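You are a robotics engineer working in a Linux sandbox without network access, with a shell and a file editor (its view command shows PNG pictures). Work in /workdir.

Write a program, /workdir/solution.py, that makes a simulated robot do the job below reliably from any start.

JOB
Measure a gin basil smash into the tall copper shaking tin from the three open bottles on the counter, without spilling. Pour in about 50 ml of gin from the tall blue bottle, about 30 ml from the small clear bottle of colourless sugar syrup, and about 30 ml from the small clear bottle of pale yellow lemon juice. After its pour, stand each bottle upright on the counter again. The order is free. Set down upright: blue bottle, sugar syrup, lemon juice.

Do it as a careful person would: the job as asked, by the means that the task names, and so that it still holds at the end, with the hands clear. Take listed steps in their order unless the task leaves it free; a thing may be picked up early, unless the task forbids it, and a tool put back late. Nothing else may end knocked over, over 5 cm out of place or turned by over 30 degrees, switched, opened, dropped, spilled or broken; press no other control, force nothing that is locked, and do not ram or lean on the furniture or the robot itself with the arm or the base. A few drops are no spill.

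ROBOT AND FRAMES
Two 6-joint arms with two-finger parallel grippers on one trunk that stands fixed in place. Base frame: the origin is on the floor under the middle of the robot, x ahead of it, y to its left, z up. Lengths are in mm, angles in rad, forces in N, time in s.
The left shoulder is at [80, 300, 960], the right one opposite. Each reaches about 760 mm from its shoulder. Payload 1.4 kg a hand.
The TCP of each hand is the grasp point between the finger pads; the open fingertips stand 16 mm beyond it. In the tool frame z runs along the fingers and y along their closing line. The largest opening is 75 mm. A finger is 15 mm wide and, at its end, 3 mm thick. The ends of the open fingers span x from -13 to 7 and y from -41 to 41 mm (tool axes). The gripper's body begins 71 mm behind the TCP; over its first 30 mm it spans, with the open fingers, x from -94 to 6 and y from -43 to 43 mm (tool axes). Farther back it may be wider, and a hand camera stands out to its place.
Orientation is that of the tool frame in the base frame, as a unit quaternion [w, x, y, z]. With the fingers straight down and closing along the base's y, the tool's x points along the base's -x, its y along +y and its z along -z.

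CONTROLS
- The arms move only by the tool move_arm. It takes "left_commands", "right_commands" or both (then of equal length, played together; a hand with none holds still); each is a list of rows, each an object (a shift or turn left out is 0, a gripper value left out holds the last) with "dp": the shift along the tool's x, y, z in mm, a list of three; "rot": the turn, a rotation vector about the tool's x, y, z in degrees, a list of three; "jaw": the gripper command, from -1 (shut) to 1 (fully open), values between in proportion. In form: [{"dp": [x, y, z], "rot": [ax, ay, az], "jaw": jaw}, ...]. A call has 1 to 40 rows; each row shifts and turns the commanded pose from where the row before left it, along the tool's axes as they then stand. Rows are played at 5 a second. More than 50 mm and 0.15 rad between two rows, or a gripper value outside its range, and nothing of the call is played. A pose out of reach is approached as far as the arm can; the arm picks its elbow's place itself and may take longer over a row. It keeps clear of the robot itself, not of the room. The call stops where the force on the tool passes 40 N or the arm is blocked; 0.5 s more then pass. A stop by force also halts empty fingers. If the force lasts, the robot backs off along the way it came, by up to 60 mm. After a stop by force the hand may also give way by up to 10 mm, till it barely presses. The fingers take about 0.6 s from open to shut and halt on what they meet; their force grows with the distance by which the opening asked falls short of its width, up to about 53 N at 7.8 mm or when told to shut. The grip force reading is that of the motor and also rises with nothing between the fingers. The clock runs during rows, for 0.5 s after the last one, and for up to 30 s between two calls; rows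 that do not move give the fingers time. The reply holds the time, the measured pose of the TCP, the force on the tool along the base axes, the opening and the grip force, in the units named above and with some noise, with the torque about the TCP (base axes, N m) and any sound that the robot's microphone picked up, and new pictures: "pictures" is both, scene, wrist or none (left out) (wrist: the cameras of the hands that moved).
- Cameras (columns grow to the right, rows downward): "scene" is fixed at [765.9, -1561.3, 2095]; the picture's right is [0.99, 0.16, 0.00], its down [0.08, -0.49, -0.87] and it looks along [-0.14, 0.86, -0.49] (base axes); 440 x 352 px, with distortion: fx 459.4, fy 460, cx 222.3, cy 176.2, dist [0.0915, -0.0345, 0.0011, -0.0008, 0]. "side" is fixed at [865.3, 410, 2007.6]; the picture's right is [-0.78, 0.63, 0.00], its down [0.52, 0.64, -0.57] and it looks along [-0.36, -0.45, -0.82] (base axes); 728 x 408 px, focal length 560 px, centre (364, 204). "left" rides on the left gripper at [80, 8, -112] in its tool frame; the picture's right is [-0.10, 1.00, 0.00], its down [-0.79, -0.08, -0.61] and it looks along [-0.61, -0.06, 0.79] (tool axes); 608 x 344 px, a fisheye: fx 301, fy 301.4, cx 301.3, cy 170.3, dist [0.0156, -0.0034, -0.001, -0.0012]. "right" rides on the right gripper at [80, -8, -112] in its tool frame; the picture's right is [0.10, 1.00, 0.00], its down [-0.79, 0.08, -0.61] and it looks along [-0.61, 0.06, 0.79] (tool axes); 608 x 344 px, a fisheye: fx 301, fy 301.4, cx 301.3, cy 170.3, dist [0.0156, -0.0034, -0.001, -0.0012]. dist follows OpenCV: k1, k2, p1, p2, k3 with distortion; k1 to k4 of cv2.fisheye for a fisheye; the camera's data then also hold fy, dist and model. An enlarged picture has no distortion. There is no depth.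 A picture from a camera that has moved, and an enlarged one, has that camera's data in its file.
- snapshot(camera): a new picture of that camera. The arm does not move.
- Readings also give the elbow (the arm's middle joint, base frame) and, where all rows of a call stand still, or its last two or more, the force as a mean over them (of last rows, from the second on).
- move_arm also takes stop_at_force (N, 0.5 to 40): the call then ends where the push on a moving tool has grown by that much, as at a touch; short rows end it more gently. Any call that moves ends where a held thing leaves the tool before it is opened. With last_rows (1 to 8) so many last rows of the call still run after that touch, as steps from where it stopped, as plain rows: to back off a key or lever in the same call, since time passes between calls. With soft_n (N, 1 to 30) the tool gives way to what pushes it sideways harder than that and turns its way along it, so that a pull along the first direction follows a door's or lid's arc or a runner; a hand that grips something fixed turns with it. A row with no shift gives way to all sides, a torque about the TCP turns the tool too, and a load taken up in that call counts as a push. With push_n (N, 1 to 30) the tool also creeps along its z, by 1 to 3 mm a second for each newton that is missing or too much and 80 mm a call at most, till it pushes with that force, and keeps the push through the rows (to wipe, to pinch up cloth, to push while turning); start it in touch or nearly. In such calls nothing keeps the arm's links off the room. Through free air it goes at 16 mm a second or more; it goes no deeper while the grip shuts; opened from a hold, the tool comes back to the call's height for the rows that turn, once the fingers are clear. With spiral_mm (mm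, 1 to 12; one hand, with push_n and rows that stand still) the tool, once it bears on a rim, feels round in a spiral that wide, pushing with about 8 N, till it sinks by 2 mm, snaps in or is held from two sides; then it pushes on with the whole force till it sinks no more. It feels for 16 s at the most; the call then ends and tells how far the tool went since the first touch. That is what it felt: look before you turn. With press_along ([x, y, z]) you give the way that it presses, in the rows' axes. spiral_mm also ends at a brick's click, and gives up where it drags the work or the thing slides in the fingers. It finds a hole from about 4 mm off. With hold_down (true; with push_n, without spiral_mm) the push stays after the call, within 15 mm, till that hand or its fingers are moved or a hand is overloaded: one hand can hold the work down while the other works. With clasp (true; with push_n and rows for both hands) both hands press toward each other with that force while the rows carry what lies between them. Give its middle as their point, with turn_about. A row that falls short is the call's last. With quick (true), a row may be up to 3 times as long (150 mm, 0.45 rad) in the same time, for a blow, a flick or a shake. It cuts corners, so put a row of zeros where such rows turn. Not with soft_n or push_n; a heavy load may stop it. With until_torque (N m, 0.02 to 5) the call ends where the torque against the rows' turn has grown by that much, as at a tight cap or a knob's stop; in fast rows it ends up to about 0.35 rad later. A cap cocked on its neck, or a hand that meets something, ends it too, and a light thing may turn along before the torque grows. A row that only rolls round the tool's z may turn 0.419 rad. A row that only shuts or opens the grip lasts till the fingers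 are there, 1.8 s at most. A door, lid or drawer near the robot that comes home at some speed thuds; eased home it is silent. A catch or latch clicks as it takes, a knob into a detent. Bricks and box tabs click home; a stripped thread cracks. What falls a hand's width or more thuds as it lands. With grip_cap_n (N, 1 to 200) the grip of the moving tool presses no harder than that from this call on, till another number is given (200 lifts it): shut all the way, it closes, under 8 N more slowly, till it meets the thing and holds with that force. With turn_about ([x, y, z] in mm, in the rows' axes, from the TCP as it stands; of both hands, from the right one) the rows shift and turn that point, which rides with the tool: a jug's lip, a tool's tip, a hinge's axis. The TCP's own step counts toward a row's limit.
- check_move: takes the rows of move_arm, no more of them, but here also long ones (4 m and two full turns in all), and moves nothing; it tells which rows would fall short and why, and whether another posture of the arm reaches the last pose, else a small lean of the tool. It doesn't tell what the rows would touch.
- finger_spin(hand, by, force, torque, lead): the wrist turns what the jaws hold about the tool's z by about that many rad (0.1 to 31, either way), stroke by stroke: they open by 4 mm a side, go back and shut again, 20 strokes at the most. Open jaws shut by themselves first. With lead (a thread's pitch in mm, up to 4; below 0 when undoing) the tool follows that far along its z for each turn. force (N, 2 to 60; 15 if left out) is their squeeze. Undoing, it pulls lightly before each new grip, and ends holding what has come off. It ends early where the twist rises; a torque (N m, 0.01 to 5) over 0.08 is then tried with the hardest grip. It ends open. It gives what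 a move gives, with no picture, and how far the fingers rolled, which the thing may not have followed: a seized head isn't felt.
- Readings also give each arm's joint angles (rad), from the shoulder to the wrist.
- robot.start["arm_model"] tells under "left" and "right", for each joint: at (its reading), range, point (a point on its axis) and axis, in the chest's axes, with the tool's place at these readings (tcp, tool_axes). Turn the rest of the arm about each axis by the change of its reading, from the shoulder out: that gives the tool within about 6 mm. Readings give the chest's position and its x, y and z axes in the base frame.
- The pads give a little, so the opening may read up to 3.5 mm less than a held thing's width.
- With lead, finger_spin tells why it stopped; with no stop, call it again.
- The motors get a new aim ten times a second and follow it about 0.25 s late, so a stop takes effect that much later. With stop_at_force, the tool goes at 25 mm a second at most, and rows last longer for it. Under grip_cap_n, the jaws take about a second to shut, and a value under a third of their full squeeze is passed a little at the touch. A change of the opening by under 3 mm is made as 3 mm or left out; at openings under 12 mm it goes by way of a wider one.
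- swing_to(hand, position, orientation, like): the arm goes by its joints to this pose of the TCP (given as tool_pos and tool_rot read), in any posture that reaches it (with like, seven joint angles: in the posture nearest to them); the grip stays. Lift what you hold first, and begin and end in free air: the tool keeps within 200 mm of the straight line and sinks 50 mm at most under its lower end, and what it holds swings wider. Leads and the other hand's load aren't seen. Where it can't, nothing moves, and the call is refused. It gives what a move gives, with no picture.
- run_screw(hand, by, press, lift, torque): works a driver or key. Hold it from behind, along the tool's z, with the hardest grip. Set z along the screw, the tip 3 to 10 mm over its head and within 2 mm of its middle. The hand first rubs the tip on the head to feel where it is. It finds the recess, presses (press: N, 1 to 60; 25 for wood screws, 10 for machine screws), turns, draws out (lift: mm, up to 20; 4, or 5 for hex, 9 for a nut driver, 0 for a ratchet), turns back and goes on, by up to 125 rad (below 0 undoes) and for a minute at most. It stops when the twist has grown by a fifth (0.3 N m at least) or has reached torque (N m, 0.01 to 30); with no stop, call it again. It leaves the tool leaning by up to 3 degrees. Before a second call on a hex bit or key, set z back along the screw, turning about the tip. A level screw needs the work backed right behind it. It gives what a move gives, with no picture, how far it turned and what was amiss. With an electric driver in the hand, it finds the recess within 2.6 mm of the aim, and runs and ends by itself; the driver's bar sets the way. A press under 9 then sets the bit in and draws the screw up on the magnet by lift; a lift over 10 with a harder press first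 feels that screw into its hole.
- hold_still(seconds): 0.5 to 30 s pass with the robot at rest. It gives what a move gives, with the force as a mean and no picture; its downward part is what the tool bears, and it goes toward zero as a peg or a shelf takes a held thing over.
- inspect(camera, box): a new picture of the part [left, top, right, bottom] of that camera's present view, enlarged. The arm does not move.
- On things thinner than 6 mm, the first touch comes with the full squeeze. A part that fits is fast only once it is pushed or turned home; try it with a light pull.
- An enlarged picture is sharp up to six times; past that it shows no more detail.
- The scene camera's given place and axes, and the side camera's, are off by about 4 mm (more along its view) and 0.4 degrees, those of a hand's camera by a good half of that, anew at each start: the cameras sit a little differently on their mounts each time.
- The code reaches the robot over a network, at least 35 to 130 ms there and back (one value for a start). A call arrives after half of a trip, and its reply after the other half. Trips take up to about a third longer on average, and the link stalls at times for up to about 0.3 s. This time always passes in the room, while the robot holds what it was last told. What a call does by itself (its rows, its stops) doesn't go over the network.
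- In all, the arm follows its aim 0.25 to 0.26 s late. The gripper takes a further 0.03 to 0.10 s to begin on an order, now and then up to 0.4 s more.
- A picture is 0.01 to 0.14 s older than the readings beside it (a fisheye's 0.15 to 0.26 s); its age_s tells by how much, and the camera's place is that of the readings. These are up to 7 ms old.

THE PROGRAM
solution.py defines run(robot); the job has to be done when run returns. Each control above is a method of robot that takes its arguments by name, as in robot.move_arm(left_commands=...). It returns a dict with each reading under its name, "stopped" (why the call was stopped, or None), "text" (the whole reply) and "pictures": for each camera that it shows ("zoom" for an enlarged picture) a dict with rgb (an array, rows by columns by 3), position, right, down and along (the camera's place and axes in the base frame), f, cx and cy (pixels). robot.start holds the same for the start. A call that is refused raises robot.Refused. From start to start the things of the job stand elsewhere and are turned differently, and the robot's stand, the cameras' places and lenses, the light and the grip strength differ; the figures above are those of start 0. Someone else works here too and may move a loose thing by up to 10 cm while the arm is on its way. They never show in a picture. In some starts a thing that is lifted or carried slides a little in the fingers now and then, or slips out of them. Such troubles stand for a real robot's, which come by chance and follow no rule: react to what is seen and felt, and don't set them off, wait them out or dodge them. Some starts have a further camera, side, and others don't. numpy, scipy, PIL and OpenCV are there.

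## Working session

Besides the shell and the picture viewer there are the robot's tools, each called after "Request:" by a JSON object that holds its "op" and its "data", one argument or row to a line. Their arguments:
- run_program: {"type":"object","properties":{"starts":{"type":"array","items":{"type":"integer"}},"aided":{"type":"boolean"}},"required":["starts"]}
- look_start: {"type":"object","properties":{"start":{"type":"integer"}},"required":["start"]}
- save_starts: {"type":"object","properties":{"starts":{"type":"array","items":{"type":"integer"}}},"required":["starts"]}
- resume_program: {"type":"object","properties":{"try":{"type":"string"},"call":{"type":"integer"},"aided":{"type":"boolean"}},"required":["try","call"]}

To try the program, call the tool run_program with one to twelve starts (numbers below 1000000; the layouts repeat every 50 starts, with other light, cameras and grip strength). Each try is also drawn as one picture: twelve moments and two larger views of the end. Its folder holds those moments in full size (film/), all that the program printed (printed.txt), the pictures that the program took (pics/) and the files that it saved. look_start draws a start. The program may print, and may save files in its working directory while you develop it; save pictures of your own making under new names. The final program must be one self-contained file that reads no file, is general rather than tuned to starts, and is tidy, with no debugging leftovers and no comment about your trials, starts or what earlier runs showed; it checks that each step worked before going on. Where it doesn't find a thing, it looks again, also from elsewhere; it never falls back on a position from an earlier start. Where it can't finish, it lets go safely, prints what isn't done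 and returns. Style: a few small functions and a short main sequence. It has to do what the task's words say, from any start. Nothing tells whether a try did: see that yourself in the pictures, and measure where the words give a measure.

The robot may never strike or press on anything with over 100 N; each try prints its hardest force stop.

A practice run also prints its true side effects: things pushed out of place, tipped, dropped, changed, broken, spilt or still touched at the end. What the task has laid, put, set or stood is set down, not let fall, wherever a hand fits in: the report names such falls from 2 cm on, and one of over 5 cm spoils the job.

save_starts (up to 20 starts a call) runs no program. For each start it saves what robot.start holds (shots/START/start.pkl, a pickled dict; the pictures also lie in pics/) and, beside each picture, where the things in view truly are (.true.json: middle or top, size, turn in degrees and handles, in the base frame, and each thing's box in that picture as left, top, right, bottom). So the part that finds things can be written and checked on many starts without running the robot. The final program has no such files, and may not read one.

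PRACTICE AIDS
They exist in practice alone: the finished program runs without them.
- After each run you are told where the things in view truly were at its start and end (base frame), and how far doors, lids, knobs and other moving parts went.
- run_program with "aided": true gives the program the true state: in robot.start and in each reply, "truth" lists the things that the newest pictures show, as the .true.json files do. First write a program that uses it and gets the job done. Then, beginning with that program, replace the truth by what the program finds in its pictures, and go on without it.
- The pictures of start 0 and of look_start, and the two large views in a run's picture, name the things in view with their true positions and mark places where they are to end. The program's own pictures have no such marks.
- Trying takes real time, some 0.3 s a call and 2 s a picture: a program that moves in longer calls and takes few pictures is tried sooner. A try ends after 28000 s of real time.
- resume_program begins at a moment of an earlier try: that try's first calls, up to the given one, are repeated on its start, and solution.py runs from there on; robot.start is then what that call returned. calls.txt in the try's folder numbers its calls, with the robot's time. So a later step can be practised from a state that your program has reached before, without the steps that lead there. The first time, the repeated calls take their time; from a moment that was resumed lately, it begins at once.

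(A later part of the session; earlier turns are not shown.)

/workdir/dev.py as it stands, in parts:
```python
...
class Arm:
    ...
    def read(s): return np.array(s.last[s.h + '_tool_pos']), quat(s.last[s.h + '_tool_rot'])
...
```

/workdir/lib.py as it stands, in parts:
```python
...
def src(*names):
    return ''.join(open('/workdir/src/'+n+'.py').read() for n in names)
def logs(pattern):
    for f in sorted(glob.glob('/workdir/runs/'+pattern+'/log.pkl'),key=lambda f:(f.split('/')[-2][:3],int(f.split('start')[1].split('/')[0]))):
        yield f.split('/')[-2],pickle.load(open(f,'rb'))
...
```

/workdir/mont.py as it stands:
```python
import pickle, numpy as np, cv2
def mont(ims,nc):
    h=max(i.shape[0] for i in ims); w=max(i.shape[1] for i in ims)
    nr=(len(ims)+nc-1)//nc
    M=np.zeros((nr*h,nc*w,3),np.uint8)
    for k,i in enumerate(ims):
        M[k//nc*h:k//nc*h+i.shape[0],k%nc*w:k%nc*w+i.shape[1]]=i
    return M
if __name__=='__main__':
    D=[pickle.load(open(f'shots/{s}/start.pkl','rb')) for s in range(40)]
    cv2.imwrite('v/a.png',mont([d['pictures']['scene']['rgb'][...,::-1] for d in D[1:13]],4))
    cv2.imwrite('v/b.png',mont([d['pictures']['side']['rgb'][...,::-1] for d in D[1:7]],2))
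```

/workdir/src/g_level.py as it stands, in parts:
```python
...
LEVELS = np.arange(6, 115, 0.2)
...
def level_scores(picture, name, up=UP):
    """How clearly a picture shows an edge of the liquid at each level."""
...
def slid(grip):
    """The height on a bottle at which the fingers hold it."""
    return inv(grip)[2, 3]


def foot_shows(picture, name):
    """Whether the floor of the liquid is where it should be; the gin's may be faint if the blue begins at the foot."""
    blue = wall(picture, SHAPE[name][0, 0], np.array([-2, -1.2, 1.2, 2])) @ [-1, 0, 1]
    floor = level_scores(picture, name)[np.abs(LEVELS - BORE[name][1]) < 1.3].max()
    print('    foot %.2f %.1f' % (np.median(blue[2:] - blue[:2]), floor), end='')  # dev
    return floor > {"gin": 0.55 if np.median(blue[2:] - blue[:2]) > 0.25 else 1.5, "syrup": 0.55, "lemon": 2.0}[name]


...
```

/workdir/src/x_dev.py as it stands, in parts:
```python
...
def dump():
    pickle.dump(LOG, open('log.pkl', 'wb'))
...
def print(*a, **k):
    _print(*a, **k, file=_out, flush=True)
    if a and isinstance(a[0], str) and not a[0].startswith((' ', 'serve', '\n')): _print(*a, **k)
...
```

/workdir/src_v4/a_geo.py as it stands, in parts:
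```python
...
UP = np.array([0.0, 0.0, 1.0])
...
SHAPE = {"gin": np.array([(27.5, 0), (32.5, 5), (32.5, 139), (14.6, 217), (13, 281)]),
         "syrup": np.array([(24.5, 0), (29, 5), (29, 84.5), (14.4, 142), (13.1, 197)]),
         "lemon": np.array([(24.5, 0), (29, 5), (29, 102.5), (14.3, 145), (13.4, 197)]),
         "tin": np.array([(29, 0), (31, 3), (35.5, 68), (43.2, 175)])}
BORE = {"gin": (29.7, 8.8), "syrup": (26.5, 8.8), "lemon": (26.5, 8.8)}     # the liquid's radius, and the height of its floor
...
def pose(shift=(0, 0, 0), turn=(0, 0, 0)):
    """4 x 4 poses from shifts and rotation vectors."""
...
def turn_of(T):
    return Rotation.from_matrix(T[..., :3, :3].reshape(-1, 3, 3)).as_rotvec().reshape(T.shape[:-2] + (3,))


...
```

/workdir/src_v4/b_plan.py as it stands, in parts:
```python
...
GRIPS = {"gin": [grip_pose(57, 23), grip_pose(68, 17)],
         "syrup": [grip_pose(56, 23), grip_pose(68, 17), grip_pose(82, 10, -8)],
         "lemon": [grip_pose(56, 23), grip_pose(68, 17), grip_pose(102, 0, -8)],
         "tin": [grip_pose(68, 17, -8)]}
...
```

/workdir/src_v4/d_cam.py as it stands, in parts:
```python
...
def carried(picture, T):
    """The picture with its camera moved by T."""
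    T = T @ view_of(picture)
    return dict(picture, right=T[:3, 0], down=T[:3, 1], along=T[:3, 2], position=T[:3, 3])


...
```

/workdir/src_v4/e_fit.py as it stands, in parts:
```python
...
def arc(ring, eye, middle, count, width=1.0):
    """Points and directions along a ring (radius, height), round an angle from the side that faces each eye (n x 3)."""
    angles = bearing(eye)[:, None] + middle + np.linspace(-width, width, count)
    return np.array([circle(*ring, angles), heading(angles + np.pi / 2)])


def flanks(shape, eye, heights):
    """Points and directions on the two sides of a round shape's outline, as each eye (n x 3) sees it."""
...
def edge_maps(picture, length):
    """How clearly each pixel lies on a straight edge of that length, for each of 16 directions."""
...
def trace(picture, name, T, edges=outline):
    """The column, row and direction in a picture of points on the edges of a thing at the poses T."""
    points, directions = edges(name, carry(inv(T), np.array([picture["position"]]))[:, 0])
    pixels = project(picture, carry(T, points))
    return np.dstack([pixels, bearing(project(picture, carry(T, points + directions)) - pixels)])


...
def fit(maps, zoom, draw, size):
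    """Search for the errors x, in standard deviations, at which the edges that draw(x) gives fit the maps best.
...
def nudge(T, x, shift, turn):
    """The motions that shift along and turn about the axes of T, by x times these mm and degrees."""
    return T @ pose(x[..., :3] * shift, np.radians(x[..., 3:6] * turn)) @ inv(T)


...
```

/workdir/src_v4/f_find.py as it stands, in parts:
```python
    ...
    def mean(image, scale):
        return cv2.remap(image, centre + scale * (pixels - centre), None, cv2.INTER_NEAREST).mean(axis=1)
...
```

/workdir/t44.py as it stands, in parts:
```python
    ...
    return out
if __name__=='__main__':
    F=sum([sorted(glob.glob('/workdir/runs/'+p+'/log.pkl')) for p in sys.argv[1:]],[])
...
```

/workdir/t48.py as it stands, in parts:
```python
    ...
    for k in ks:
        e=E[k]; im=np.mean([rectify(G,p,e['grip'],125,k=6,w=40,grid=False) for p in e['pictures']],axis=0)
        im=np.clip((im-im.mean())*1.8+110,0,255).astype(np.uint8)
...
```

View /workdir/v/a.png

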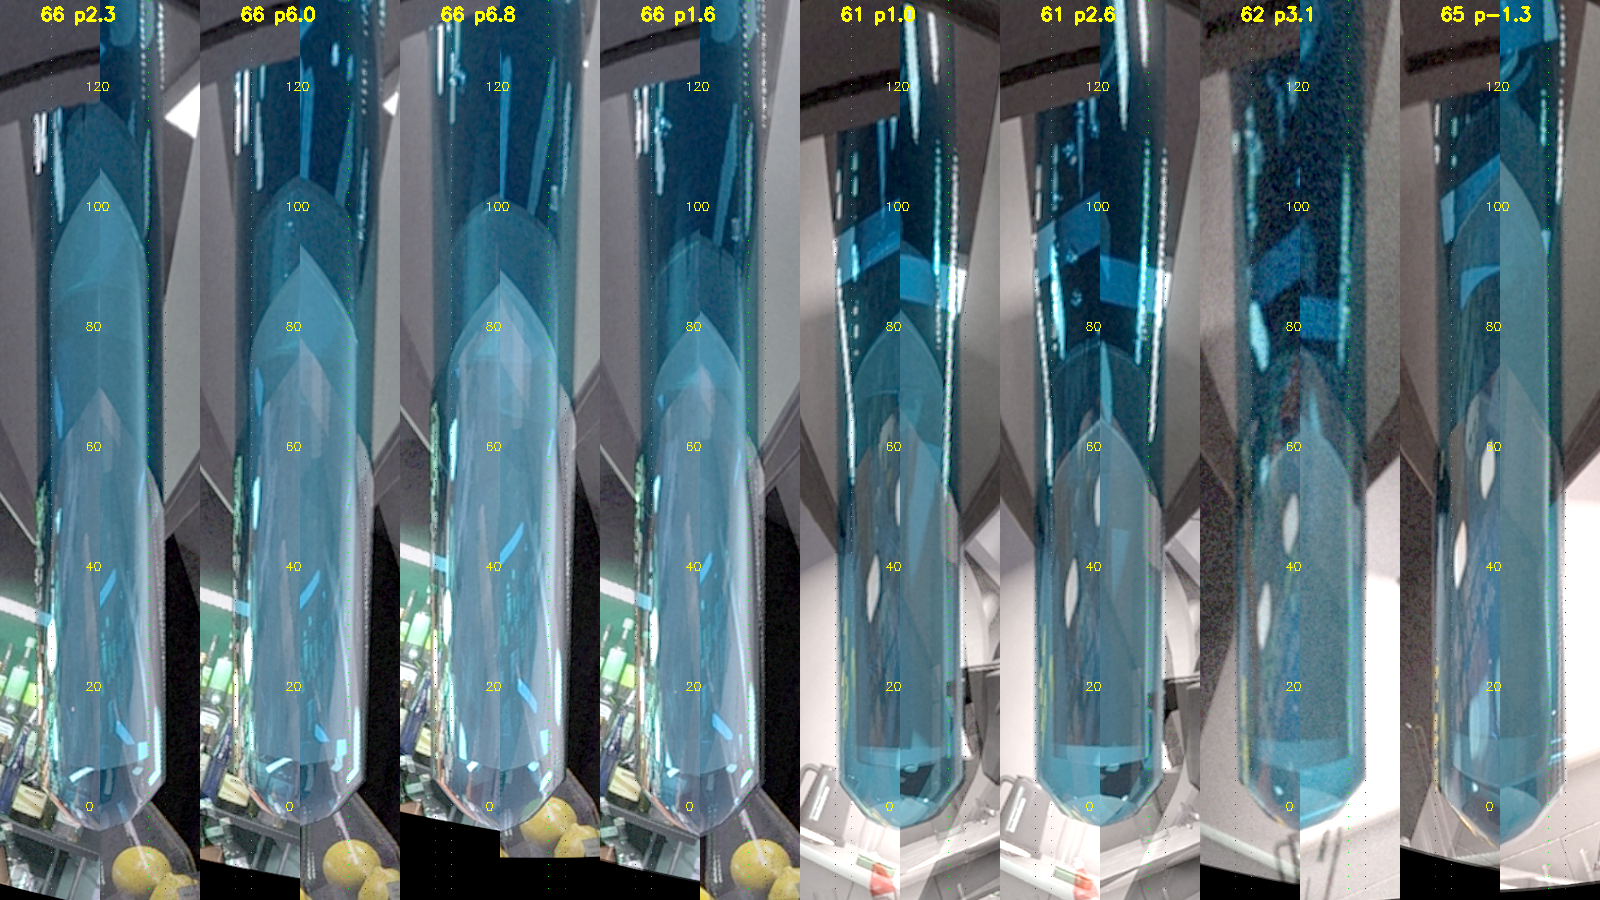

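```bash
cd /workdir; cat > t49.py <<'E'
# replay of the gaugings with other priors
from lib import *
import multiprocessing as mp
cv2.setNumThreads(1)
code=src('a_geo','b_plan','d_cam','e_fit','g_level'); code='\n'.join(l for l in code.split('\n') if not l.endswith('# dev')); exec(code)
def tall(top):
    def edges(name, eye):
        shape, floor = SHAPE[name], BORE[name]
        return np.concatenate([arc(shape[0], eye, 0, 32, 1.2), flanks(shape, eye, np.r_[2, 2.5, 3, np.linspace(8, 120, 24)]), arc(floor, eye, 0, 32, 1.2),
                           flanks(shape - [shape[1, 0] - floor[0], 0], eye, np.linspace(10, top, 32))], axis=2)
    return edges
CFG={'old':([3,2.5,4],[1,2.5,0],[.8,.5,4],[.3,2.5,0],0),
 'tight':([4,2.5,4],[1,.8,0],[1.5,.5,4],[.3,.4,0],0),
 'zero':([4,2.5,4],[1,.01,0],[1.5,.5,4],[.3,.01,0],0),
 'tall':([4,2.5,4],[1,1.2,0],[1.5,.5,4],[.3,.6,0],1),
 'tallwide':([4,2.5,4],[1,4,0],[2.5,.5,4],[.3,3,0],1)}
def one(f):
    L=pickle.load(open(f,'rb')); n=f.split('/')[-2]; out=[]; tipped={}; grips={}
    for e in L:
        if e['tag']=='tip': tipped[e['name']]=True
        if e['tag']!='level': continue
        name=e['name']; P=e['pictures']; maps=np.mean([edge_maps(p,8) for p in P],axis=0); res={}
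        for k,c in CFG.items():
            g=e['before'] if e['fresh'] else grips[k]
            if abs(slid(e['grip'])-slid(g))>11: g=g@pose((slid(g)-slid(e['grip']))*UP)
            sh,tu=c[:2] if e['fresh'] else c[2:4]
            edges=tall(e['level']-3) if c[4] else close_outline
            def posed(x): return nudge(g@pose(slid(g)*UP),x,sh,tu)@g@pose(-2*UP)
            x,sc,w=fit(maps,P[0]['f']/125,lambda x:trace(P[0],name,posed(x),edges),6)
            g=grips[k]=posed(inv(np.eye(6)+w)@w@x)
            s=np.array([sum(level_scores(carried(p,inv(g)),name,up@g[:3,:3]+[0,lean,0]) for p,up in zip(P,e['ups'])) for lean in (-.04,0,.04)]).max(0)*(LEVELS>16)
            lv=LEVELS[s.argmax()]; G0=min(GRIPS[name],key=lambda G:norm(turn_of(inv(G)@e['before'])))
            res[k]=(lv,s.max()/s[np.abs(LEVELS-lv)>3].max(),slid(g),np.degrees(turn_of(inv(G0)@g))[1],inv(g)[0,3],sc,any(foot_shows(carried(p,inv(g)),name) for p in P))
        out.append((n,name,e['side'],e['fresh'],tipped.pop(name,False),res))
    return out
if __name__=='__main__':
    F=sum([sorted(glob.glob('/workdir/runs/'+p+'/log.pkl')) for p in sys.argv[1:]],[])
    with mp.Pool() as p: rows=sum(p.map(one,F,1),[])
    pickle.dump(rows,open('t49.pkl','wb'))
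E
cat > t50.py <<'E'
import pickle,numpy as np,sys
np.set_printoptions(precision=1,suppress=True,linewidth=220)
rows=pickle.load(open(sys.argv[1] if len(sys.argv)>1 else 't49.pkl','rb'))
for name in ('gin','syrup','lemon'):
    R=[r for r in rows if r[1]==name]; print(name,len(R))
    for k in R[0][5]:
        same,slide,re=[],[],[]
        for a,b in zip(R,R[1:]):
            A,B=a[5][k],b[5][k]
            if a[0]!=b[0] or b[4] or min(A[1],B[1])<1.7 or not(A[6] and B[6]): continue
            (re if b[3] else slide if abs(A[2]-B[2])>2 else same).append(B[0]-A[0])
        fr=np.array([r[5][k] for r in R if r[3]]); al=np.array([r[5][k] for r in R])
        print('  %-9s same %.2f+-%.2f'%(k,np.mean(same),np.std(same)),'pitch fresh %.1f+-%.1f all %.1f+-%.1f'%(fr[:,3].mean(),fr[:,3].std(),al[:,3].mean(),al[:,3].std()),'x %.1f score %.3f plain %d seen %d'%(al[:,4].mean(),al[:,5].mean(),(al[:,1]>1.7).sum(),al[:,6].sum()),'slide',np.array(slide),'regrip',np.array(re))
E
export OMP_NUM_THREADS=1 OPENBLAS_NUM_THREADS=1; time python t49.py '051_start6[05679]' '051_start5*' '050*' '047_start36' '045_start36' && python t50.py
```

```text
Still running in the background as job /tmp/bash_jobs.1000/538a16d924c3 (pid 12169).
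```

```bash
cat /tmp/bash_jobs.1000/538a16d924c3/stdout /tmp/bash_jobs.1000/538a16d924c3/stderr; cd /workdir; python - <<'E'
import pickle
rows=pickle.load(open('t49.pkl','rb'))
for r in rows:
    if r[0]=='051_start66' and r[1]!='syrup' or r[0]=='051_start65' and r[1]=='gin': print(r[1],r[2],'F' if r[3] else ' ','T' if r[4] else ' ',' | '.join('%.1f @%.0f p%.1f x%.1f s%.2f'%(v[0],v[2],v[3],v[4],v[5]) for v in r[5].values()))
E
```

```text
gin 150
  old       same 0.19+-0.43 pitch fresh 0.9+-0.9 all 0.6+-1.3 x -2.9 score 0.486 plain 144 seen 149 slide [] regrip [-6.4  0.6 -1.  -1.  -2.4  0.6 -0.8  0.6 -0.6 -1.4 -0.2]
  tight     same -0.00+-0.38 pitch fresh 0.1+-0.1 all -0.5+-1.8 x -3.6 score 0.474 plain 145 seen 149 slide [] regrip [-0.8 -0.2 -2.4 -0.8 -2.6  0.8 -2.2 -2.2  0.2 -1.8 -0.4]
  zero      same 0.03+-0.38 pitch fresh -0.0+-0.0 all -0.6+-1.9 x -3.8 score 0.455 plain 145 seen 149 slide [] regrip [-0.6 -1.  -2.4 -0.8 -2.6  0.8 -3.  -1.6 -1.2 -1.8 -0.2]
  tall      same 0.05+-0.43 pitch fresh 0.4+-0.3 all -0.1+-1.6 x -3.3 score 0.493 plain 144 seen 149 slide [] regrip [-1.2 -0.2 -2.2 -0.6 -2.6  1.  -1.8 -1.2  0.  -1.6 -0.2]
  tallwide  same 0.18+-0.54 pitch fresh 1.5+-1.1 all 1.0+-1.3 x -3.5 score 0.500 plain 147 seen 149 slide [] regrip [-0.8 -1.2 -0.6 -1.   0.  -1.8  0.  -1.6 -1.2 -0.2 -1.  -0.8]
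syrup 129
  old       same 0.02+-0.48 pitch fresh 0.5+-0.8 all 0.3+-1.4 x 4.3 score 0.446 plain 122 seen 128 slide [1.8 0.  0.8] regrip [-0.2 -0.6  0.   0.2]
  tight     same -0.03+-0.30 pitch fresh 0.1+-0.1 all -0.7+-2.6 x 5.0 score 0.433 plain 119 seen 128 slide [-0.2  1. ] regrip [ 0.2 -0.4 -0.4 -0.2 -0.8]
  zero      same -0.08+-0.38 pitch fresh 0.0+-0.0 all -0.8+-2.8 x 5.0 score 0.423 plain 120 seen 129 slide [-0.2  1. ] regrip [-1.4 -0.4 -0.2 -1.8 -0.6]
  tall      same -0.06+-0.41 pitch fresh 0.2+-0.3 all -0.4+-2.3 x 5.2 score 0.449 plain 119 seen 129 slide [-0.2  1.2] regrip [ 0.2 -0.6 -0.6 -0.2 -0.6]
  tallwide  same -0.01+-0.51 pitch fresh 0.7+-1.1 all 0.1+-1.6 x 5.2 score 0.459 plain 119 seen 128 slide [-0.2  0.4] regrip [ 1.  -0.4 -0.6  0.  -0.6]
lemon 129
  old       same 0.05+-0.32 pitch fresh 0.4+-0.4 all 0.9+-1.1 x 4.4 score 0.420 plain 113 seen 129 slide [0.] regrip [-2.2  0. ]
  tight     same -0.09+-0.31 pitch fresh 0.1+-0.1 all -0.1+-1.2 x 5.5 score 0.423 plain 111 seen 127 slide [0.] regrip [ 1.2 -0.2]
  zero      same -0.08+-0.27 pitch fresh 0.0+-0.0 all -0.2+-1.3 x 5.5 score 0.415 plain 111 seen 127 slide [-0.2] regrip [0.8 0. ]
  tall      same -0.03+-0.30 pitch fresh 0.2+-0.2 all 0.2+-1.2 x 5.2 score 0.439 plain 111 seen 128 slide [0.] regrip [1.6 0. ]
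  tallwide  same -0.01+-0.29 pitch fresh 0.5+-0.8 all 0.6+-1.2 x 5.7 score 0.444 plain 108 seen 129 slide [-0.2] regrip [1.  0.4]

real	25m31.665s
user	45m28.159s
sys	2m46.622s
gin right F   92.4 @63 p-1.0 x-2.1 s0.44 | 94.0 @63 p-0.2 x-3.1 s0.44 | 94.2 @63 p-0.0 x-3.2 s0.44 | 92.6 @63 p-0.0 x-1.6 s0.45 | 92.8 @63 p-0.1 x-1.7 s0.45
gin right     95.2 @67 p-1.3 x-2.3 s0.53 | 98.8 @68 p-0.2 x-3.4 s0.53 | 99.0 @68 p-0.0 x-3.6 s0.52 | 97.2 @67 p-0.0 x-1.7 s0.52 | 97.4 @67 p-0.5 x-2.1 s0.52
gin left F   96.0 @54 p0.2 x-4.0 s0.51 | 95.8 @54 p0.1 x-4.8 s0.51 | 96.0 @54 p-0.0 x-5.0 s0.48 | 96.0 @54 p0.2 x-4.7 s0.50 | 96.6 @54 p0.8 x-4.8 s0.50
gin left     95.8 @54 p0.4 x-4.4 s0.51 | 96.8 @54 p0.1 x-5.5 s0.50 | 96.6 @54 p-0.0 x-5.6 s0.49 | 96.6 @54 p0.3 x-5.3 s0.51 | 97.8 @54 p1.0 x-5.8 s0.51
gin left   T 95.2 @55 p1.2 x-4.4 s0.51 | 95.0 @55 p0.1 x-5.1 s0.49 | 95.2 @55 p-0.0 x-5.4 s0.46 | 95.0 @55 p0.3 x-4.9 s0.50 | 96.0 @55 p1.8 x-4.7 s0.50
gin left     95.6 @55 p1.6 x-4.5 s0.52 | 94.8 @55 p0.1 x-4.8 s0.49 | 95.0 @55 p-0.0 x-5.2 s0.47 | 94.8 @55 p0.4 x-4.6 s0.51 | 96.0 @55 p1.7 x-4.7 s0.51
gin left   T 86.6 @55 p1.7 x-4.6 s0.50 | 85.6 @55 p0.2 x-4.7 s0.49 | 86.0 @55 p-0.0 x-5.3 s0.46 | 85.8 @55 p0.5 x-4.6 s0.50 | 87.0 @55 p1.9 x-4.8 s0.51
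gin left     87.0 @55 p1.9 x-4.6 s0.50 | 85.6 @55 p0.2 x-4.6 s0.48 | 86.2 @55 p-0.0 x-5.3 s0.45 | 85.8 @55 p0.6 x-4.5 s0.50 | 87.0 @55 p1.9 x-4.5 s0.51
gin left   T 80.4 @58 p1.8 x-4.7 s0.51 | 80.0 @58 p0.2 x-4.8 s0.49 | 80.2 @58 p-0.0 x-5.3 s0.46 | 80.0 @58 p0.6 x-4.6 s0.51 | 80.4 @58 p1.7 x-4.8 s0.51
gin left     80.6 @58 p1.9 x-4.8 s0.51 | 80.0 @58 p0.2 x-4.9 s0.49 | 80.2 @58 p-0.0 x-5.3 s0.46 | 80.0 @58 p0.7 x-4.7 s0.52 | 80.8 @58 p1.9 x-5.0 s0.52
gin left   T 80.2 @58 p1.9 x-4.8 s0.51 | 79.6 @58 p0.3 x-4.7 s0.49 | 79.6 @58 p0.0 x-5.1 s0.47 | 79.6 @58 p0.8 x-4.5 s0.51 | 80.4 @59 p2.0 x-5.0 s0.51
gin left     79.8 @59 p1.7 x-5.0 s0.52 | 79.2 @58 p0.3 x-4.9 s0.49 | 79.4 @58 p0.0 x-5.3 s0.46 | 79.4 @58 p0.8 x-4.8 s0.51 | 80.4 @59 p1.9 x-5.4 s0.51
gin left   T 76.2 @58 p1.9 x-5.0 s0.51 | 75.8 @58 p0.3 x-4.9 s0.49 | 75.8 @58 p0.0 x-5.2 s0.46 | 75.6 @58 p0.9 x-4.7 s0.50 | 76.4 @58 p2.1 x-5.2 s0.51
gin left     76.8 @58 p1.8 x-5.1 s0.51 | 76.4 @58 p0.3 x-4.9 s0.50 | 76.4 @58 p0.0 x-5.4 s0.46 | 76.4 @58 p0.9 x-4.9 s0.51 | 77.2 @59 p2.0 x-5.3 s0.51
gin right F   95.4 @57 p2.3 x-0.9 s0.51 | 93.4 @57 p0.4 x-0.3 s0.50 | 93.8 @56 p-0.0 x-1.9 s0.42 | 93.8 @57 p0.9 x-0.6 s0.53 | 96.0 @58 p2.9 x-1.0 s0.53
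gin right     96.2 @58 p3.1 x-1.0 s0.52 | 93.6 @57 p0.4 x-0.8 s0.44 | 94.2 @57 p-0.0 x-2.1 s0.42 | 94.4 @57 p1.1 x-0.8 s0.53 | 96.8 @58 p3.3 x-1.6 s0.54
gin right   T 95.8 @59 p-2.5 x-1.2 s0.50 | 93.8 @58 p-5.6 x-1.3 s0.43 | 94.0 @58 p-6.0 x-2.0 s0.41 | 94.6 @58 p-4.9 x-1.4 s0.48 | 96.8 @59 p-2.2 x-1.8 s0.52
gin right     96.6 @60 p-2.1 x-1.3 s0.49 | 93.8 @58 p-5.6 x-1.6 s0.43 | 93.6 @58 p-6.0 x-1.9 s0.40 | 94.6 @59 p-4.9 x-1.8 s0.48 | 97.2 @60 p-1.9 x-1.9 s0.51
gin right   T 96.4 @60 p-2.1 x-1.5 s0.50 | 93.4 @59 p-5.6 x-1.9 s0.44 | 93.2 @58 p-6.0 x-2.0 s0.42 | 94.4 @59 p-4.8 x-2.1 s0.48 | 97.0 @60 p-1.7 x-1.9 s0.52
gin right     95.8 @60 p-2.0 x-1.6 s0.48 | 93.0 @59 p-5.6 x-2.1 s0.44 | 92.6 @58 p-6.0 x-2.0 s0.41 | 93.6 @59 p-4.8 x-2.2 s0.48 | 95.8 @60 p-1.9 x-1.8 s0.52
gin right   T 91.4 @61 p-0.7 x-1.4 s0.45 | 87.2 @59 p-5.5 x-1.0 s0.43 | 87.0 @59 p-6.0 x-1.1 s0.41 | 88.0 @59 p-4.7 x-1.2 s0.46 | 90.2 @61 p-1.3 x-0.5 s0.47
gin right     92.4 @61 p-0.5 x-1.6 s0.46 | 86.8 @59 p-5.5 x-0.1 s0.43 | 86.8 @59 p-6.0 x-0.4 s0.40 | 87.4 @60 p-4.6 x-0.3 s0.46 | 89.6 @61 p-1.0 x0.8 s0.51
gin right   T 84.4 @61 p-0.2 x-1.7 s0.46 | 78.8 @59 p-5.5 x0.4 s0.42 | 79.0 @59 p-6.0 x-0.2 s0.41 | 79.4 @59 p-4.5 x0.3 s0.46 | 81.2 @61 p-1.1 x1.2 s0.50
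gin right     84.4 @61 p-0.0 x-1.7 s0.44 | 78.4 @58 p-5.5 x0.6 s0.42 | 78.6 @58 p-6.0 x-0.1 s0.40 | 79.0 @59 p-4.5 x0.5 s0.46 | 81.0 @60 p-1.0 x1.1 s0.50
gin right   T 82.4 @69 p0.4 x-1.6 s0.43 | 77.0 @67 p-5.4 x1.6 s0.47 | 77.4 @67 p-6.0 x0.8 s0.44 | 77.6 @67 p-4.4 x1.3 s0.48 | 78.2 @68 p-1.1 x2.7 s0.52
gin right     82.2 @69 p0.8 x-1.6 s0.44 | 76.6 @67 p-5.4 x1.9 s0.47 | 77.0 @67 p-6.0 x0.9 s0.44 | 77.2 @67 p-4.4 x1.6 s0.48 | 78.0 @68 p-1.0 x2.8 s0.52
gin right F   75.8 @62 p1.3 x-1.2 s0.54 | 75.8 @62 p0.3 x-1.5 s0.54 | 76.4 @62 p-0.0 x-3.1 s0.48 | 76.0 @62 p0.6 x-1.8 s0.53 | 76.8 @62 p1.9 x-2.1 s0.53
gin right     76.0 @62 p1.6 x-1.5 s0.54 | 75.8 @62 p0.4 x-1.9 s0.51 | 76.6 @62 p-0.0 x-3.7 s0.48 | 76.4 @62 p0.7 x-2.3 s0.53 | 77.6 @63 p2.5 x-3.1 s0.54
gin right F   76.6 @58 p1.9 x-0.2 s0.52 | 75.6 @57 p0.4 x0.0 s0.51 | 75.6 @57 p-0.0 x-1.1 s0.45 | 76.2 @57 p0.8 x-0.6 s0.51 | 77.0 @58 p2.7 x-0.2 s0.51
gin right     76.8 @58 p2.5 x-0.4 s0.52 | 75.8 @57 p0.4 x-1.0 s0.45 | 76.0 @57 p-0.0 x-1.5 s0.44 | 76.4 @57 p0.9 x-0.9 s0.51 | 78.0 @58 p3.5 x-1.0 s0.52
lemon left F   58.0 @58 p1.4 x7.0 s0.42 | 57.4 @58 p0.3 x7.7 s0.41 | 57.2 @58 p0.0 x7.7 s0.36 | 57.4 @58 p0.5 x7.6 s0.43 | 57.8 @58 p1.9 x7.3 s0.43
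lemon left     58.2 @59 p1.9 x7.1 s0.42 | 57.4 @58 p0.3 x7.9 s0.40 | 57.4 @58 p0.0 x7.9 s0.35 | 57.6 @58 p0.6 x7.9 s0.43 | 58.0 @59 p1.9 x7.6 s0.43
lemon left   T 57.2 @64 p4.6 x7.3 s0.36 | 55.0 @62 p0.4 x10.2 s0.37 | 55.2 @62 p0.0 x10.1 s0.35 | 55.0 @62 p0.9 x10.2 s0.41 | 54.8 @63 p3.2 x10.9 s0.45
lemon left     57.2 @64 p-0.4 x7.6 s0.36 | 54.2 @61 p-5.5 x11.9 s0.42 | 54.4 @61 p-6.0 x11.6 s0.34 | 54.4 @62 p-4.9 x11.8 s0.44 | 54.2 @62 p-2.7 x12.0 s0.45
lemon left   T 48.2 @66 p1.0 x8.1 s0.38 | 45.2 @63 p-5.4 x13.5 s0.34 | 45.4 @63 p-6.0 x13.3 s0.33 | 44.8 @63 p-4.6 x14.0 s0.41 | 45.0 @64 p-1.9 x14.1 s0.45
lemon left     48.0 @66 p1.4 x8.5 s0.38 | 44.6 @63 p-5.4 x14.4 s0.34 | 44.8 @63 p-6.0 x14.3 s0.33 | 44.2 @63 p-4.4 x15.2 s0.42 | 44.6 @64 p-1.7 x14.5 s0.45
lemon right F   45.8 @59 p-0.0 x1.6 s0.34 | 45.8 @59 p-0.0 x1.6 s0.34 | 45.6 @59 p-0.0 x1.6 s0.34 | 45.8 @59 p-0.2 x0.9 s0.36 | 45.6 @59 p-0.7 x1.0 s0.36
lemon right     45.6 @59 p0.3 x1.7 s0.34 | 45.6 @59 p-0.0 x1.8 s0.33 | 45.6 @59 p0.0 x1.9 s0.33 | 45.8 @59 p-0.1 x1.4 s0.35 | 45.6 @59 p0.2 x1.7 s0.35
lemon right F   45.6 @55 p0.4 x3.8 s0.35 | 45.4 @55 p0.1 x3.9 s0.35 | 45.6 @55 p0.0 x3.6 s0.35 | 45.8 @55 p0.1 x3.2 s0.35 | 46.0 @55 p0.3 x3.1 s0.35
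lemon right     45.8 @55 p0.7 x3.8 s0.35 | 45.4 @55 p0.1 x3.9 s0.35 | 45.6 @55 p0.0 x3.7 s0.35 | 45.8 @55 p0.1 x3.5 s0.36 | 45.8 @55 p0.3 x3.4 s0.36
lemon right   T 45.6 @55 p0.6 x3.8 s0.35 | 45.6 @55 p0.1 x3.8 s0.36 | 45.6 @55 p0.0 x3.6 s0.35 | 45.6 @55 p0.1 x3.4 s0.36 | 45.8 @55 p0.3 x3.5 s0.36
lemon right     46.2 @55 p0.7 x3.9 s0.35 | 46.0 @55 p0.1 x3.9 s0.35 | 46.0 @55 p0.0 x3.9 s0.35 | 45.8 @55 p0.1 x3.6 s0.36 | 46.0 @55 p0.3 x4.0 s0.36
lemon right   T 45.6 @55 p0.6 x4.0 s0.35 | 45.4 @55 p0.1 x4.1 s0.35 | 45.6 @55 p0.0 x4.0 s0.35 | 45.8 @55 p0.1 x3.8 s0.36 | 45.6 @55 p0.1 x3.8 s0.36
lemon right     46.0 @55 p0.6 x4.1 s0.36 | 45.8 @55 p0.1 x4.2 s0.36 | 45.8 @55 p0.0 x4.1 s0.36 | 46.0 @55 p0.1 x3.9 s0.37 | 45.8 @55 p0.4 x4.2 s0.37
lemon right   T 45.2 @55 p0.3 x4.1 s0.36 | 45.2 @55 p0.1 x4.3 s0.36 | 45.2 @55 p0.0 x4.1 s0.36 | 45.2 @55 p0.1 x4.0 s0.37 | 45.2 @55 p0.1 x4.1 s0.37
lemon right     45.4 @55 p0.1 x4.0 s0.37 | 45.4 @54 p0.1 x4.2 s0.37 | 45.4 @54 p0.0 x4.1 s0.36 | 45.4 @55 p0.1 x4.0 s0.38 | 45.4 @54 p-0.0 x4.0 s0.38
lemon right   T 45.4 @55 p0.2 x4.1 s0.35 | 45.4 @55 p0.1 x4.2 s0.35 | 45.4 @55 p0.0 x4.2 s0.35 | 45.4 @55 p0.1 x4.1 s0.36 | 45.4 @55 p-0.1 x4.1 s0.36
lemon right     45.4 @55 p0.3 x4.1 s0.36 | 45.0 @55 p0.1 x4.1 s0.35 | 45.0 @55 p0.0 x4.1 s0.35 | 45.4 @55 p0.1 x3.9 s0.37 | 45.0 @55 p-0.2 x3.9 s0.36
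```

```bash
cd /workdir; python - <<'E'
s=open('t49.py').read()
a=s.index("CFG="); b=s.index("def one")
s=s[:a]+"CFG={'twice':([3,2,4],[.7,3.5,0],1),'narrow':([3,1.5,4],[.5,2,0],1),'fixed':([3,2,4],[.7,3.5,0],0)}\n"+s[b:]
a=s.index("            sh,tu=c[:2]"); b=s.index("            res[k]=")
s=s[:a]+'''            top=48 if c[2] or name!='gin' else 62
            for _ in range(2):
                edges=tall(top)
                def posed(x): return nudge(g@pose(slid(g)*UP),x,c[0],c[1])@g
                x,sc,w=fit(maps,P[0]['f']/125,lambda x:trace(P[0],name,posed(x),edges),6)
                g=grips[k]=posed(inv(np.eye(6)+w)@w@x)
                s=np.array([sum(level_scores(carried(p,inv(g)),name,up@g[:3,:3]+[0,lean,0]) for p,up in zip(P,e['ups'])) for lean in (-.04,0,.04)]).max(0)*(LEVELS>16)
                lv=LEVELS[s.argmax()]
                if c[2]: top=lv-3
            if e['fresh']: G0=min(GRIPS[name],key=lambda G:norm(turn_of(inv(G)@e['before'])))
'''+s[b:]
s=s.replace("t49.pkl","t51.pkl")
open('t51.py','w').write(s)
E
export OMP_NUM_THREADS=1 OPENBLAS_NUM_THREADS=1; time python t51.py '051_start6[05679]' '051_start5*' '050*' '047_start36' '045_start36' && python t50.py t51.pkl
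```

```text
Still running in the background as job /tmp/bash_jobs.1000/99c8b6439c92 (pid 12531).
```

```bash
cat /tmp/bash_jobs.1000/99c8b6439c92/stdout /tmp/bash_jobs.1000/99c8b6439c92/stderr; cd /workdir; python - <<'E'
import pickle,numpy as np
rows=pickle.load(open('t51.pkl','rb')); old=pickle.load(open('t49.pkl','rb'))
# readings that differ much between variants, and total poured per variant
tot={}
for r,o in zip(rows,old):
    v=[o[5]['old'],o[5]['tallwide'],*r[5].values()]
    if min(x[1] for x in v)>1.7 and all(x[6] for x in v): tot.setdefault(r[:2],[]).append([x[0] for x in v])
    if np.ptp([x[0] for x in v[1:]])>2.2 and max(x[1] for x in v)>1.7: print(r[0],r[1],r[2],'F' if r[3] else ' ','T' if r[4] else ' ',' | '.join('%.1f(%.1f) @%.0f p%.1f x%.1f'%x[:5] for x in v))
for k,v in tot.items():
    v=np.array(v); print(k,((v[:2 if k[0][:3]=='051' else 1].mean(0)-v[-1])*(2.77 if k[1]=='gin' else 2.206)).round(1))
E
```

```text
gin 150
  twice     same 0.10+-0.50 pitch fresh 1.6+-1.3 all 1.8+-1.4 x -3.7 score 0.500 plain 145 seen 149 slide [] regrip [ 0.  -0.2  0.   0.2 -1.   0.2 -1.2 -0.8  0.  -0.4 -0.4]
  narrow    same 0.17+-0.60 pitch fresh 1.3+-0.9 all 1.6+-1.3 x -3.7 score 0.500 plain 146 seen 149 slide [] regrip [-0.8 -0.6 -1.4 -0.4 -1.6  0.4 -1.6 -1.4 -0.2 -0.6 -0.8]
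  fixed     same 0.06+-0.51 pitch fresh 1.7+-1.3 all 1.8+-1.4 x -3.7 score 0.501 plain 146 seen 149 slide [] regrip [-0.2  0.2  0.4  0.2 -0.8 -0.2 -1.  -0.6 -0.2 -0.4 -0.8]
syrup 129
  twice     same -0.06+-0.46 pitch fresh 0.7+-1.2 all 0.8+-2.2 x 5.3 score 0.461 plain 119 seen 129 slide [-0.4  0.4] regrip [ 1.   0.2 -0.2 -0.2 -1. ]
  narrow    same -0.06+-0.42 pitch fresh 0.5+-1.0 all 0.8+-2.1 x 5.3 score 0.461 plain 119 seen 129 slide [-0.2  0.4] regrip [ 1.  -0.6  0.2 -0.4  0.  -1. ]
  fixed     same -0.06+-0.45 pitch fresh 0.6+-1.2 all 0.8+-2.2 x 5.2 score 0.457 plain 120 seen 129 slide [-0.4  0.4] regrip [ 1.   0.2 -0.4 -0.2 -0.8]
lemon 129
  twice     same 0.07+-0.37 pitch fresh 0.6+-1.0 all 0.7+-1.4 x 5.9 score 0.448 plain 111 seen 129 slide [0.] regrip [1.2 0. ]
  narrow    same 0.09+-0.34 pitch fresh 0.4+-0.6 all 0.7+-1.2 x 5.9 score 0.448 plain 111 seen 129 slide [0.2] regrip [ 1.2 -0.2]
  fixed     same 0.01+-0.31 pitch fresh 0.6+-1.0 all 0.8+-1.4 x 6.1 score 0.438 plain 107 seen 129 slide [0.] regrip [ 1.2 -0.2]

real	31m29.564s
user	55m25.903s
sys	3m58.386s
051_start60 lemon left   T 48.0(1.7) @51 p1.0 x3.3 | 48.0(1.8) @51 p0.9 x3.5 | 45.2(1.2) @51 p1.0 x8.4 | 45.0(1.2) @50 p0.7 x8.6 | 45.2(1.3) @51 p1.3 x8.7
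051_start60 lemon left   T 39.8(2.2) @47 p0.6 x3.9 | 38.0(1.5) @47 p0.8 x9.9 | 39.6(2.2) @47 p0.6 x4.5 | 39.4(2.1) @47 p0.6 x4.8 | 37.0(1.5) @46 p0.5 x10.0
051_start65 gin right     95.2(1.3) @67 p-1.3 x-2.3 | 97.4(2.7) @67 p-0.5 x-2.1 | 99.6(1.5) @67 p0.4 x-2.4 | 96.2(1.1) @67 p-0.1 x-2.3 | 96.8(1.3) @68 p-1.3 x-3.8
051_start59 syrup left   T 45.8(6.4) @70 p-3.0 x5.1 | 38.2(6.0) @63 p-2.0 x4.0 | 45.4(6.7) @70 p-3.8 x5.9 | 45.6(6.6) @70 p-3.5 x5.9 | 45.4(6.4) @70 p-4.0 x6.0
051_start59 syrup left     45.8(6.6) @71 p-3.5 x5.1 | 38.4(6.9) @64 p-1.5 x3.1 | 45.6(6.4) @71 p-4.9 x5.0 | 45.6(6.9) @70 p-3.8 x5.4 | 45.4(6.7) @70 p-4.1 x5.8
050_start24 gin right   T 80.6(4.1) @66 p-1.9 x-4.9 | 82.0(4.0) @67 p-0.9 x-6.5 | 83.6(4.2) @67 p1.0 x-8.0 | 83.2(3.9) @67 p-0.0 x-7.5 | 81.2(4.8) @66 p1.9 x-4.7
050_start50 syrup left   T 56.2(2.9) @58 p2.2 x5.7 | 54.2(3.8) @58 p1.8 x9.0 | 54.4(3.9) @58 p2.2 x8.9 | 54.2(4.0) @58 p1.7 x9.3 | 56.4(3.8) @58 p2.3 x6.0
050_start50 syrup left   T 55.4(3.8) @59 p3.2 x6.1 | 53.0(4.9) @58 p2.6 x10.4 | 52.8(4.6) @58 p2.8 x10.8 | 52.8(4.4) @58 p2.6 x10.6 | 55.6(4.4) @59 p3.4 x6.8
050_start50 lemon left   T 57.0(3.3) @56 p1.9 x3.7 | 59.2(4.5) @56 p2.7 x0.5 | 57.4(2.8) @56 p2.2 x4.0 | 56.8(2.9) @56 p1.9 x4.0 | 57.0(2.8) @56 p2.2 x4.1
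050_start50 lemon left   T 53.8(4.4) @57 p3.8 x4.6 | 52.8(4.0) @57 p3.3 x6.1 | 50.2(4.0) @56 p2.3 x10.4 | 50.8(3.7) @56 p2.8 x9.5 | 50.4(3.8) @56 p2.3 x10.0
045_start36 gin left     78.6(2.8) @59 p1.1 x-5.4 | 81.4(3.0) @59 p2.4 x-8.1 | 84.4(2.2) @60 p1.4 x-9.5 | 84.6(2.0) @60 p1.7 x-9.6 | 84.6(2.0) @60 p1.6 x-9.6
('051_start60', 'gin') [49.3 49.9 49.9 50.1 49.9]
('051_start60', 'lemon') [ 8.2 11.9 11.9 12.4 12.4]
('051_start60', 'syrup') [27.6 26.9 28.  27.8 27.8]
('051_start65', 'gin') [52.9 55.4 57.6 56.5 57.6]
('051_start65', 'lemon') [29.8 33.3 33.3 33.3 34. ]
('051_start65', 'syrup') [34.2 35.1 35.3 35.5 35.1]
('051_start66', 'gin') [52.6 51.  50.7 51.2 52.1]
('051_start66', 'syrup') [27.1 27.1 27.4 27.4 27.8]
('051_start66', 'lemon') [28.  28.5 28.  28.  28. ]
('051_start67', 'gin') [34.6 41.8 42.1 41.3 41.6]
('051_start67', 'syrup') [29.6 34.  34.  33.5 34. ]
('051_start67', 'lemon') [28.9 28.2 28.7 28.5 28.9]
('051_start69', 'gin') [53.2 52.1 49.6 51.8 49.9]
('051_start69', 'lemon') [33.3 33.1 33.3 33.1 33.3]
('051_start69', 'syrup') [30.7 30.4 29.8 30.4 29.8]
('051_start58', 'gin') [51.2 52.6 54.  54.3 54.3]
('051_start58', 'lemon') [30.9 29.6 30.  29.3 29.6]
('051_start58', 'syrup') [30.9 30.7 31.1 32.2 31.3]
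('051_start59', 'gin') [46.8 50.7 50.1 49.6 50.1]
('051_start59', 'syrup') [30.4 47.6 31.5 31.1 31.3]
('051_start59', 'lemon') [27.6 32.  32.  31.5 31.8]
('050_start0', 'gin') [47.1 45.4 46.5 45.4 46.5]
('050_start0', 'syrup') [28.2 32.2 30.4 30.4 30.4]
('050_start0', 'lemon') [29.6 31.3 30.4 30.4 34. ]
('050_start19', 'gin') [48.8 44.3 44.9 46.  45.4]
('050_start19', 'lemon') [29.6 29.1 26.  26.  26.9]
('050_start19', 'syrup') [29.6 32.6 32.6 32.6 32.2]
('050_start24', 'gin') [49.9 45.4 48.2 49.3 44.9]
('050_start24', 'lemon') [28.7 28.7 26.9 26.5 27.4]
('050_start24', 'syrup') [29.6 29.6 29.6 29.6 30. ]
('050_start50', 'gin') [52.6 52.6 54.3 53.2 54.3]
('050_start50', 'syrup') [28.7 34.4 35.3 35.3 35.7]
('050_start50', 'lemon') [29.6 40.1 43.2 39.7 41.9]
('047_start36', 'gin') [48.8 49.9 49.3 50.4 49.9]
('047_start36', 'lemon') [27.8 30.9 30.4 30.4 30.9]
('047_start36', 'syrup') [28.2 27.8 26.  26.5 26. ]
('045_start36', 'gin') [64.3 67.6 68.7 67.  69.3]
('045_start36', 'lemon') [28.2 33.5 34.9 34.9 36.6]
('045_start36', 'syrup') [29.1 26.5 27.4 26.9 26.9]
```

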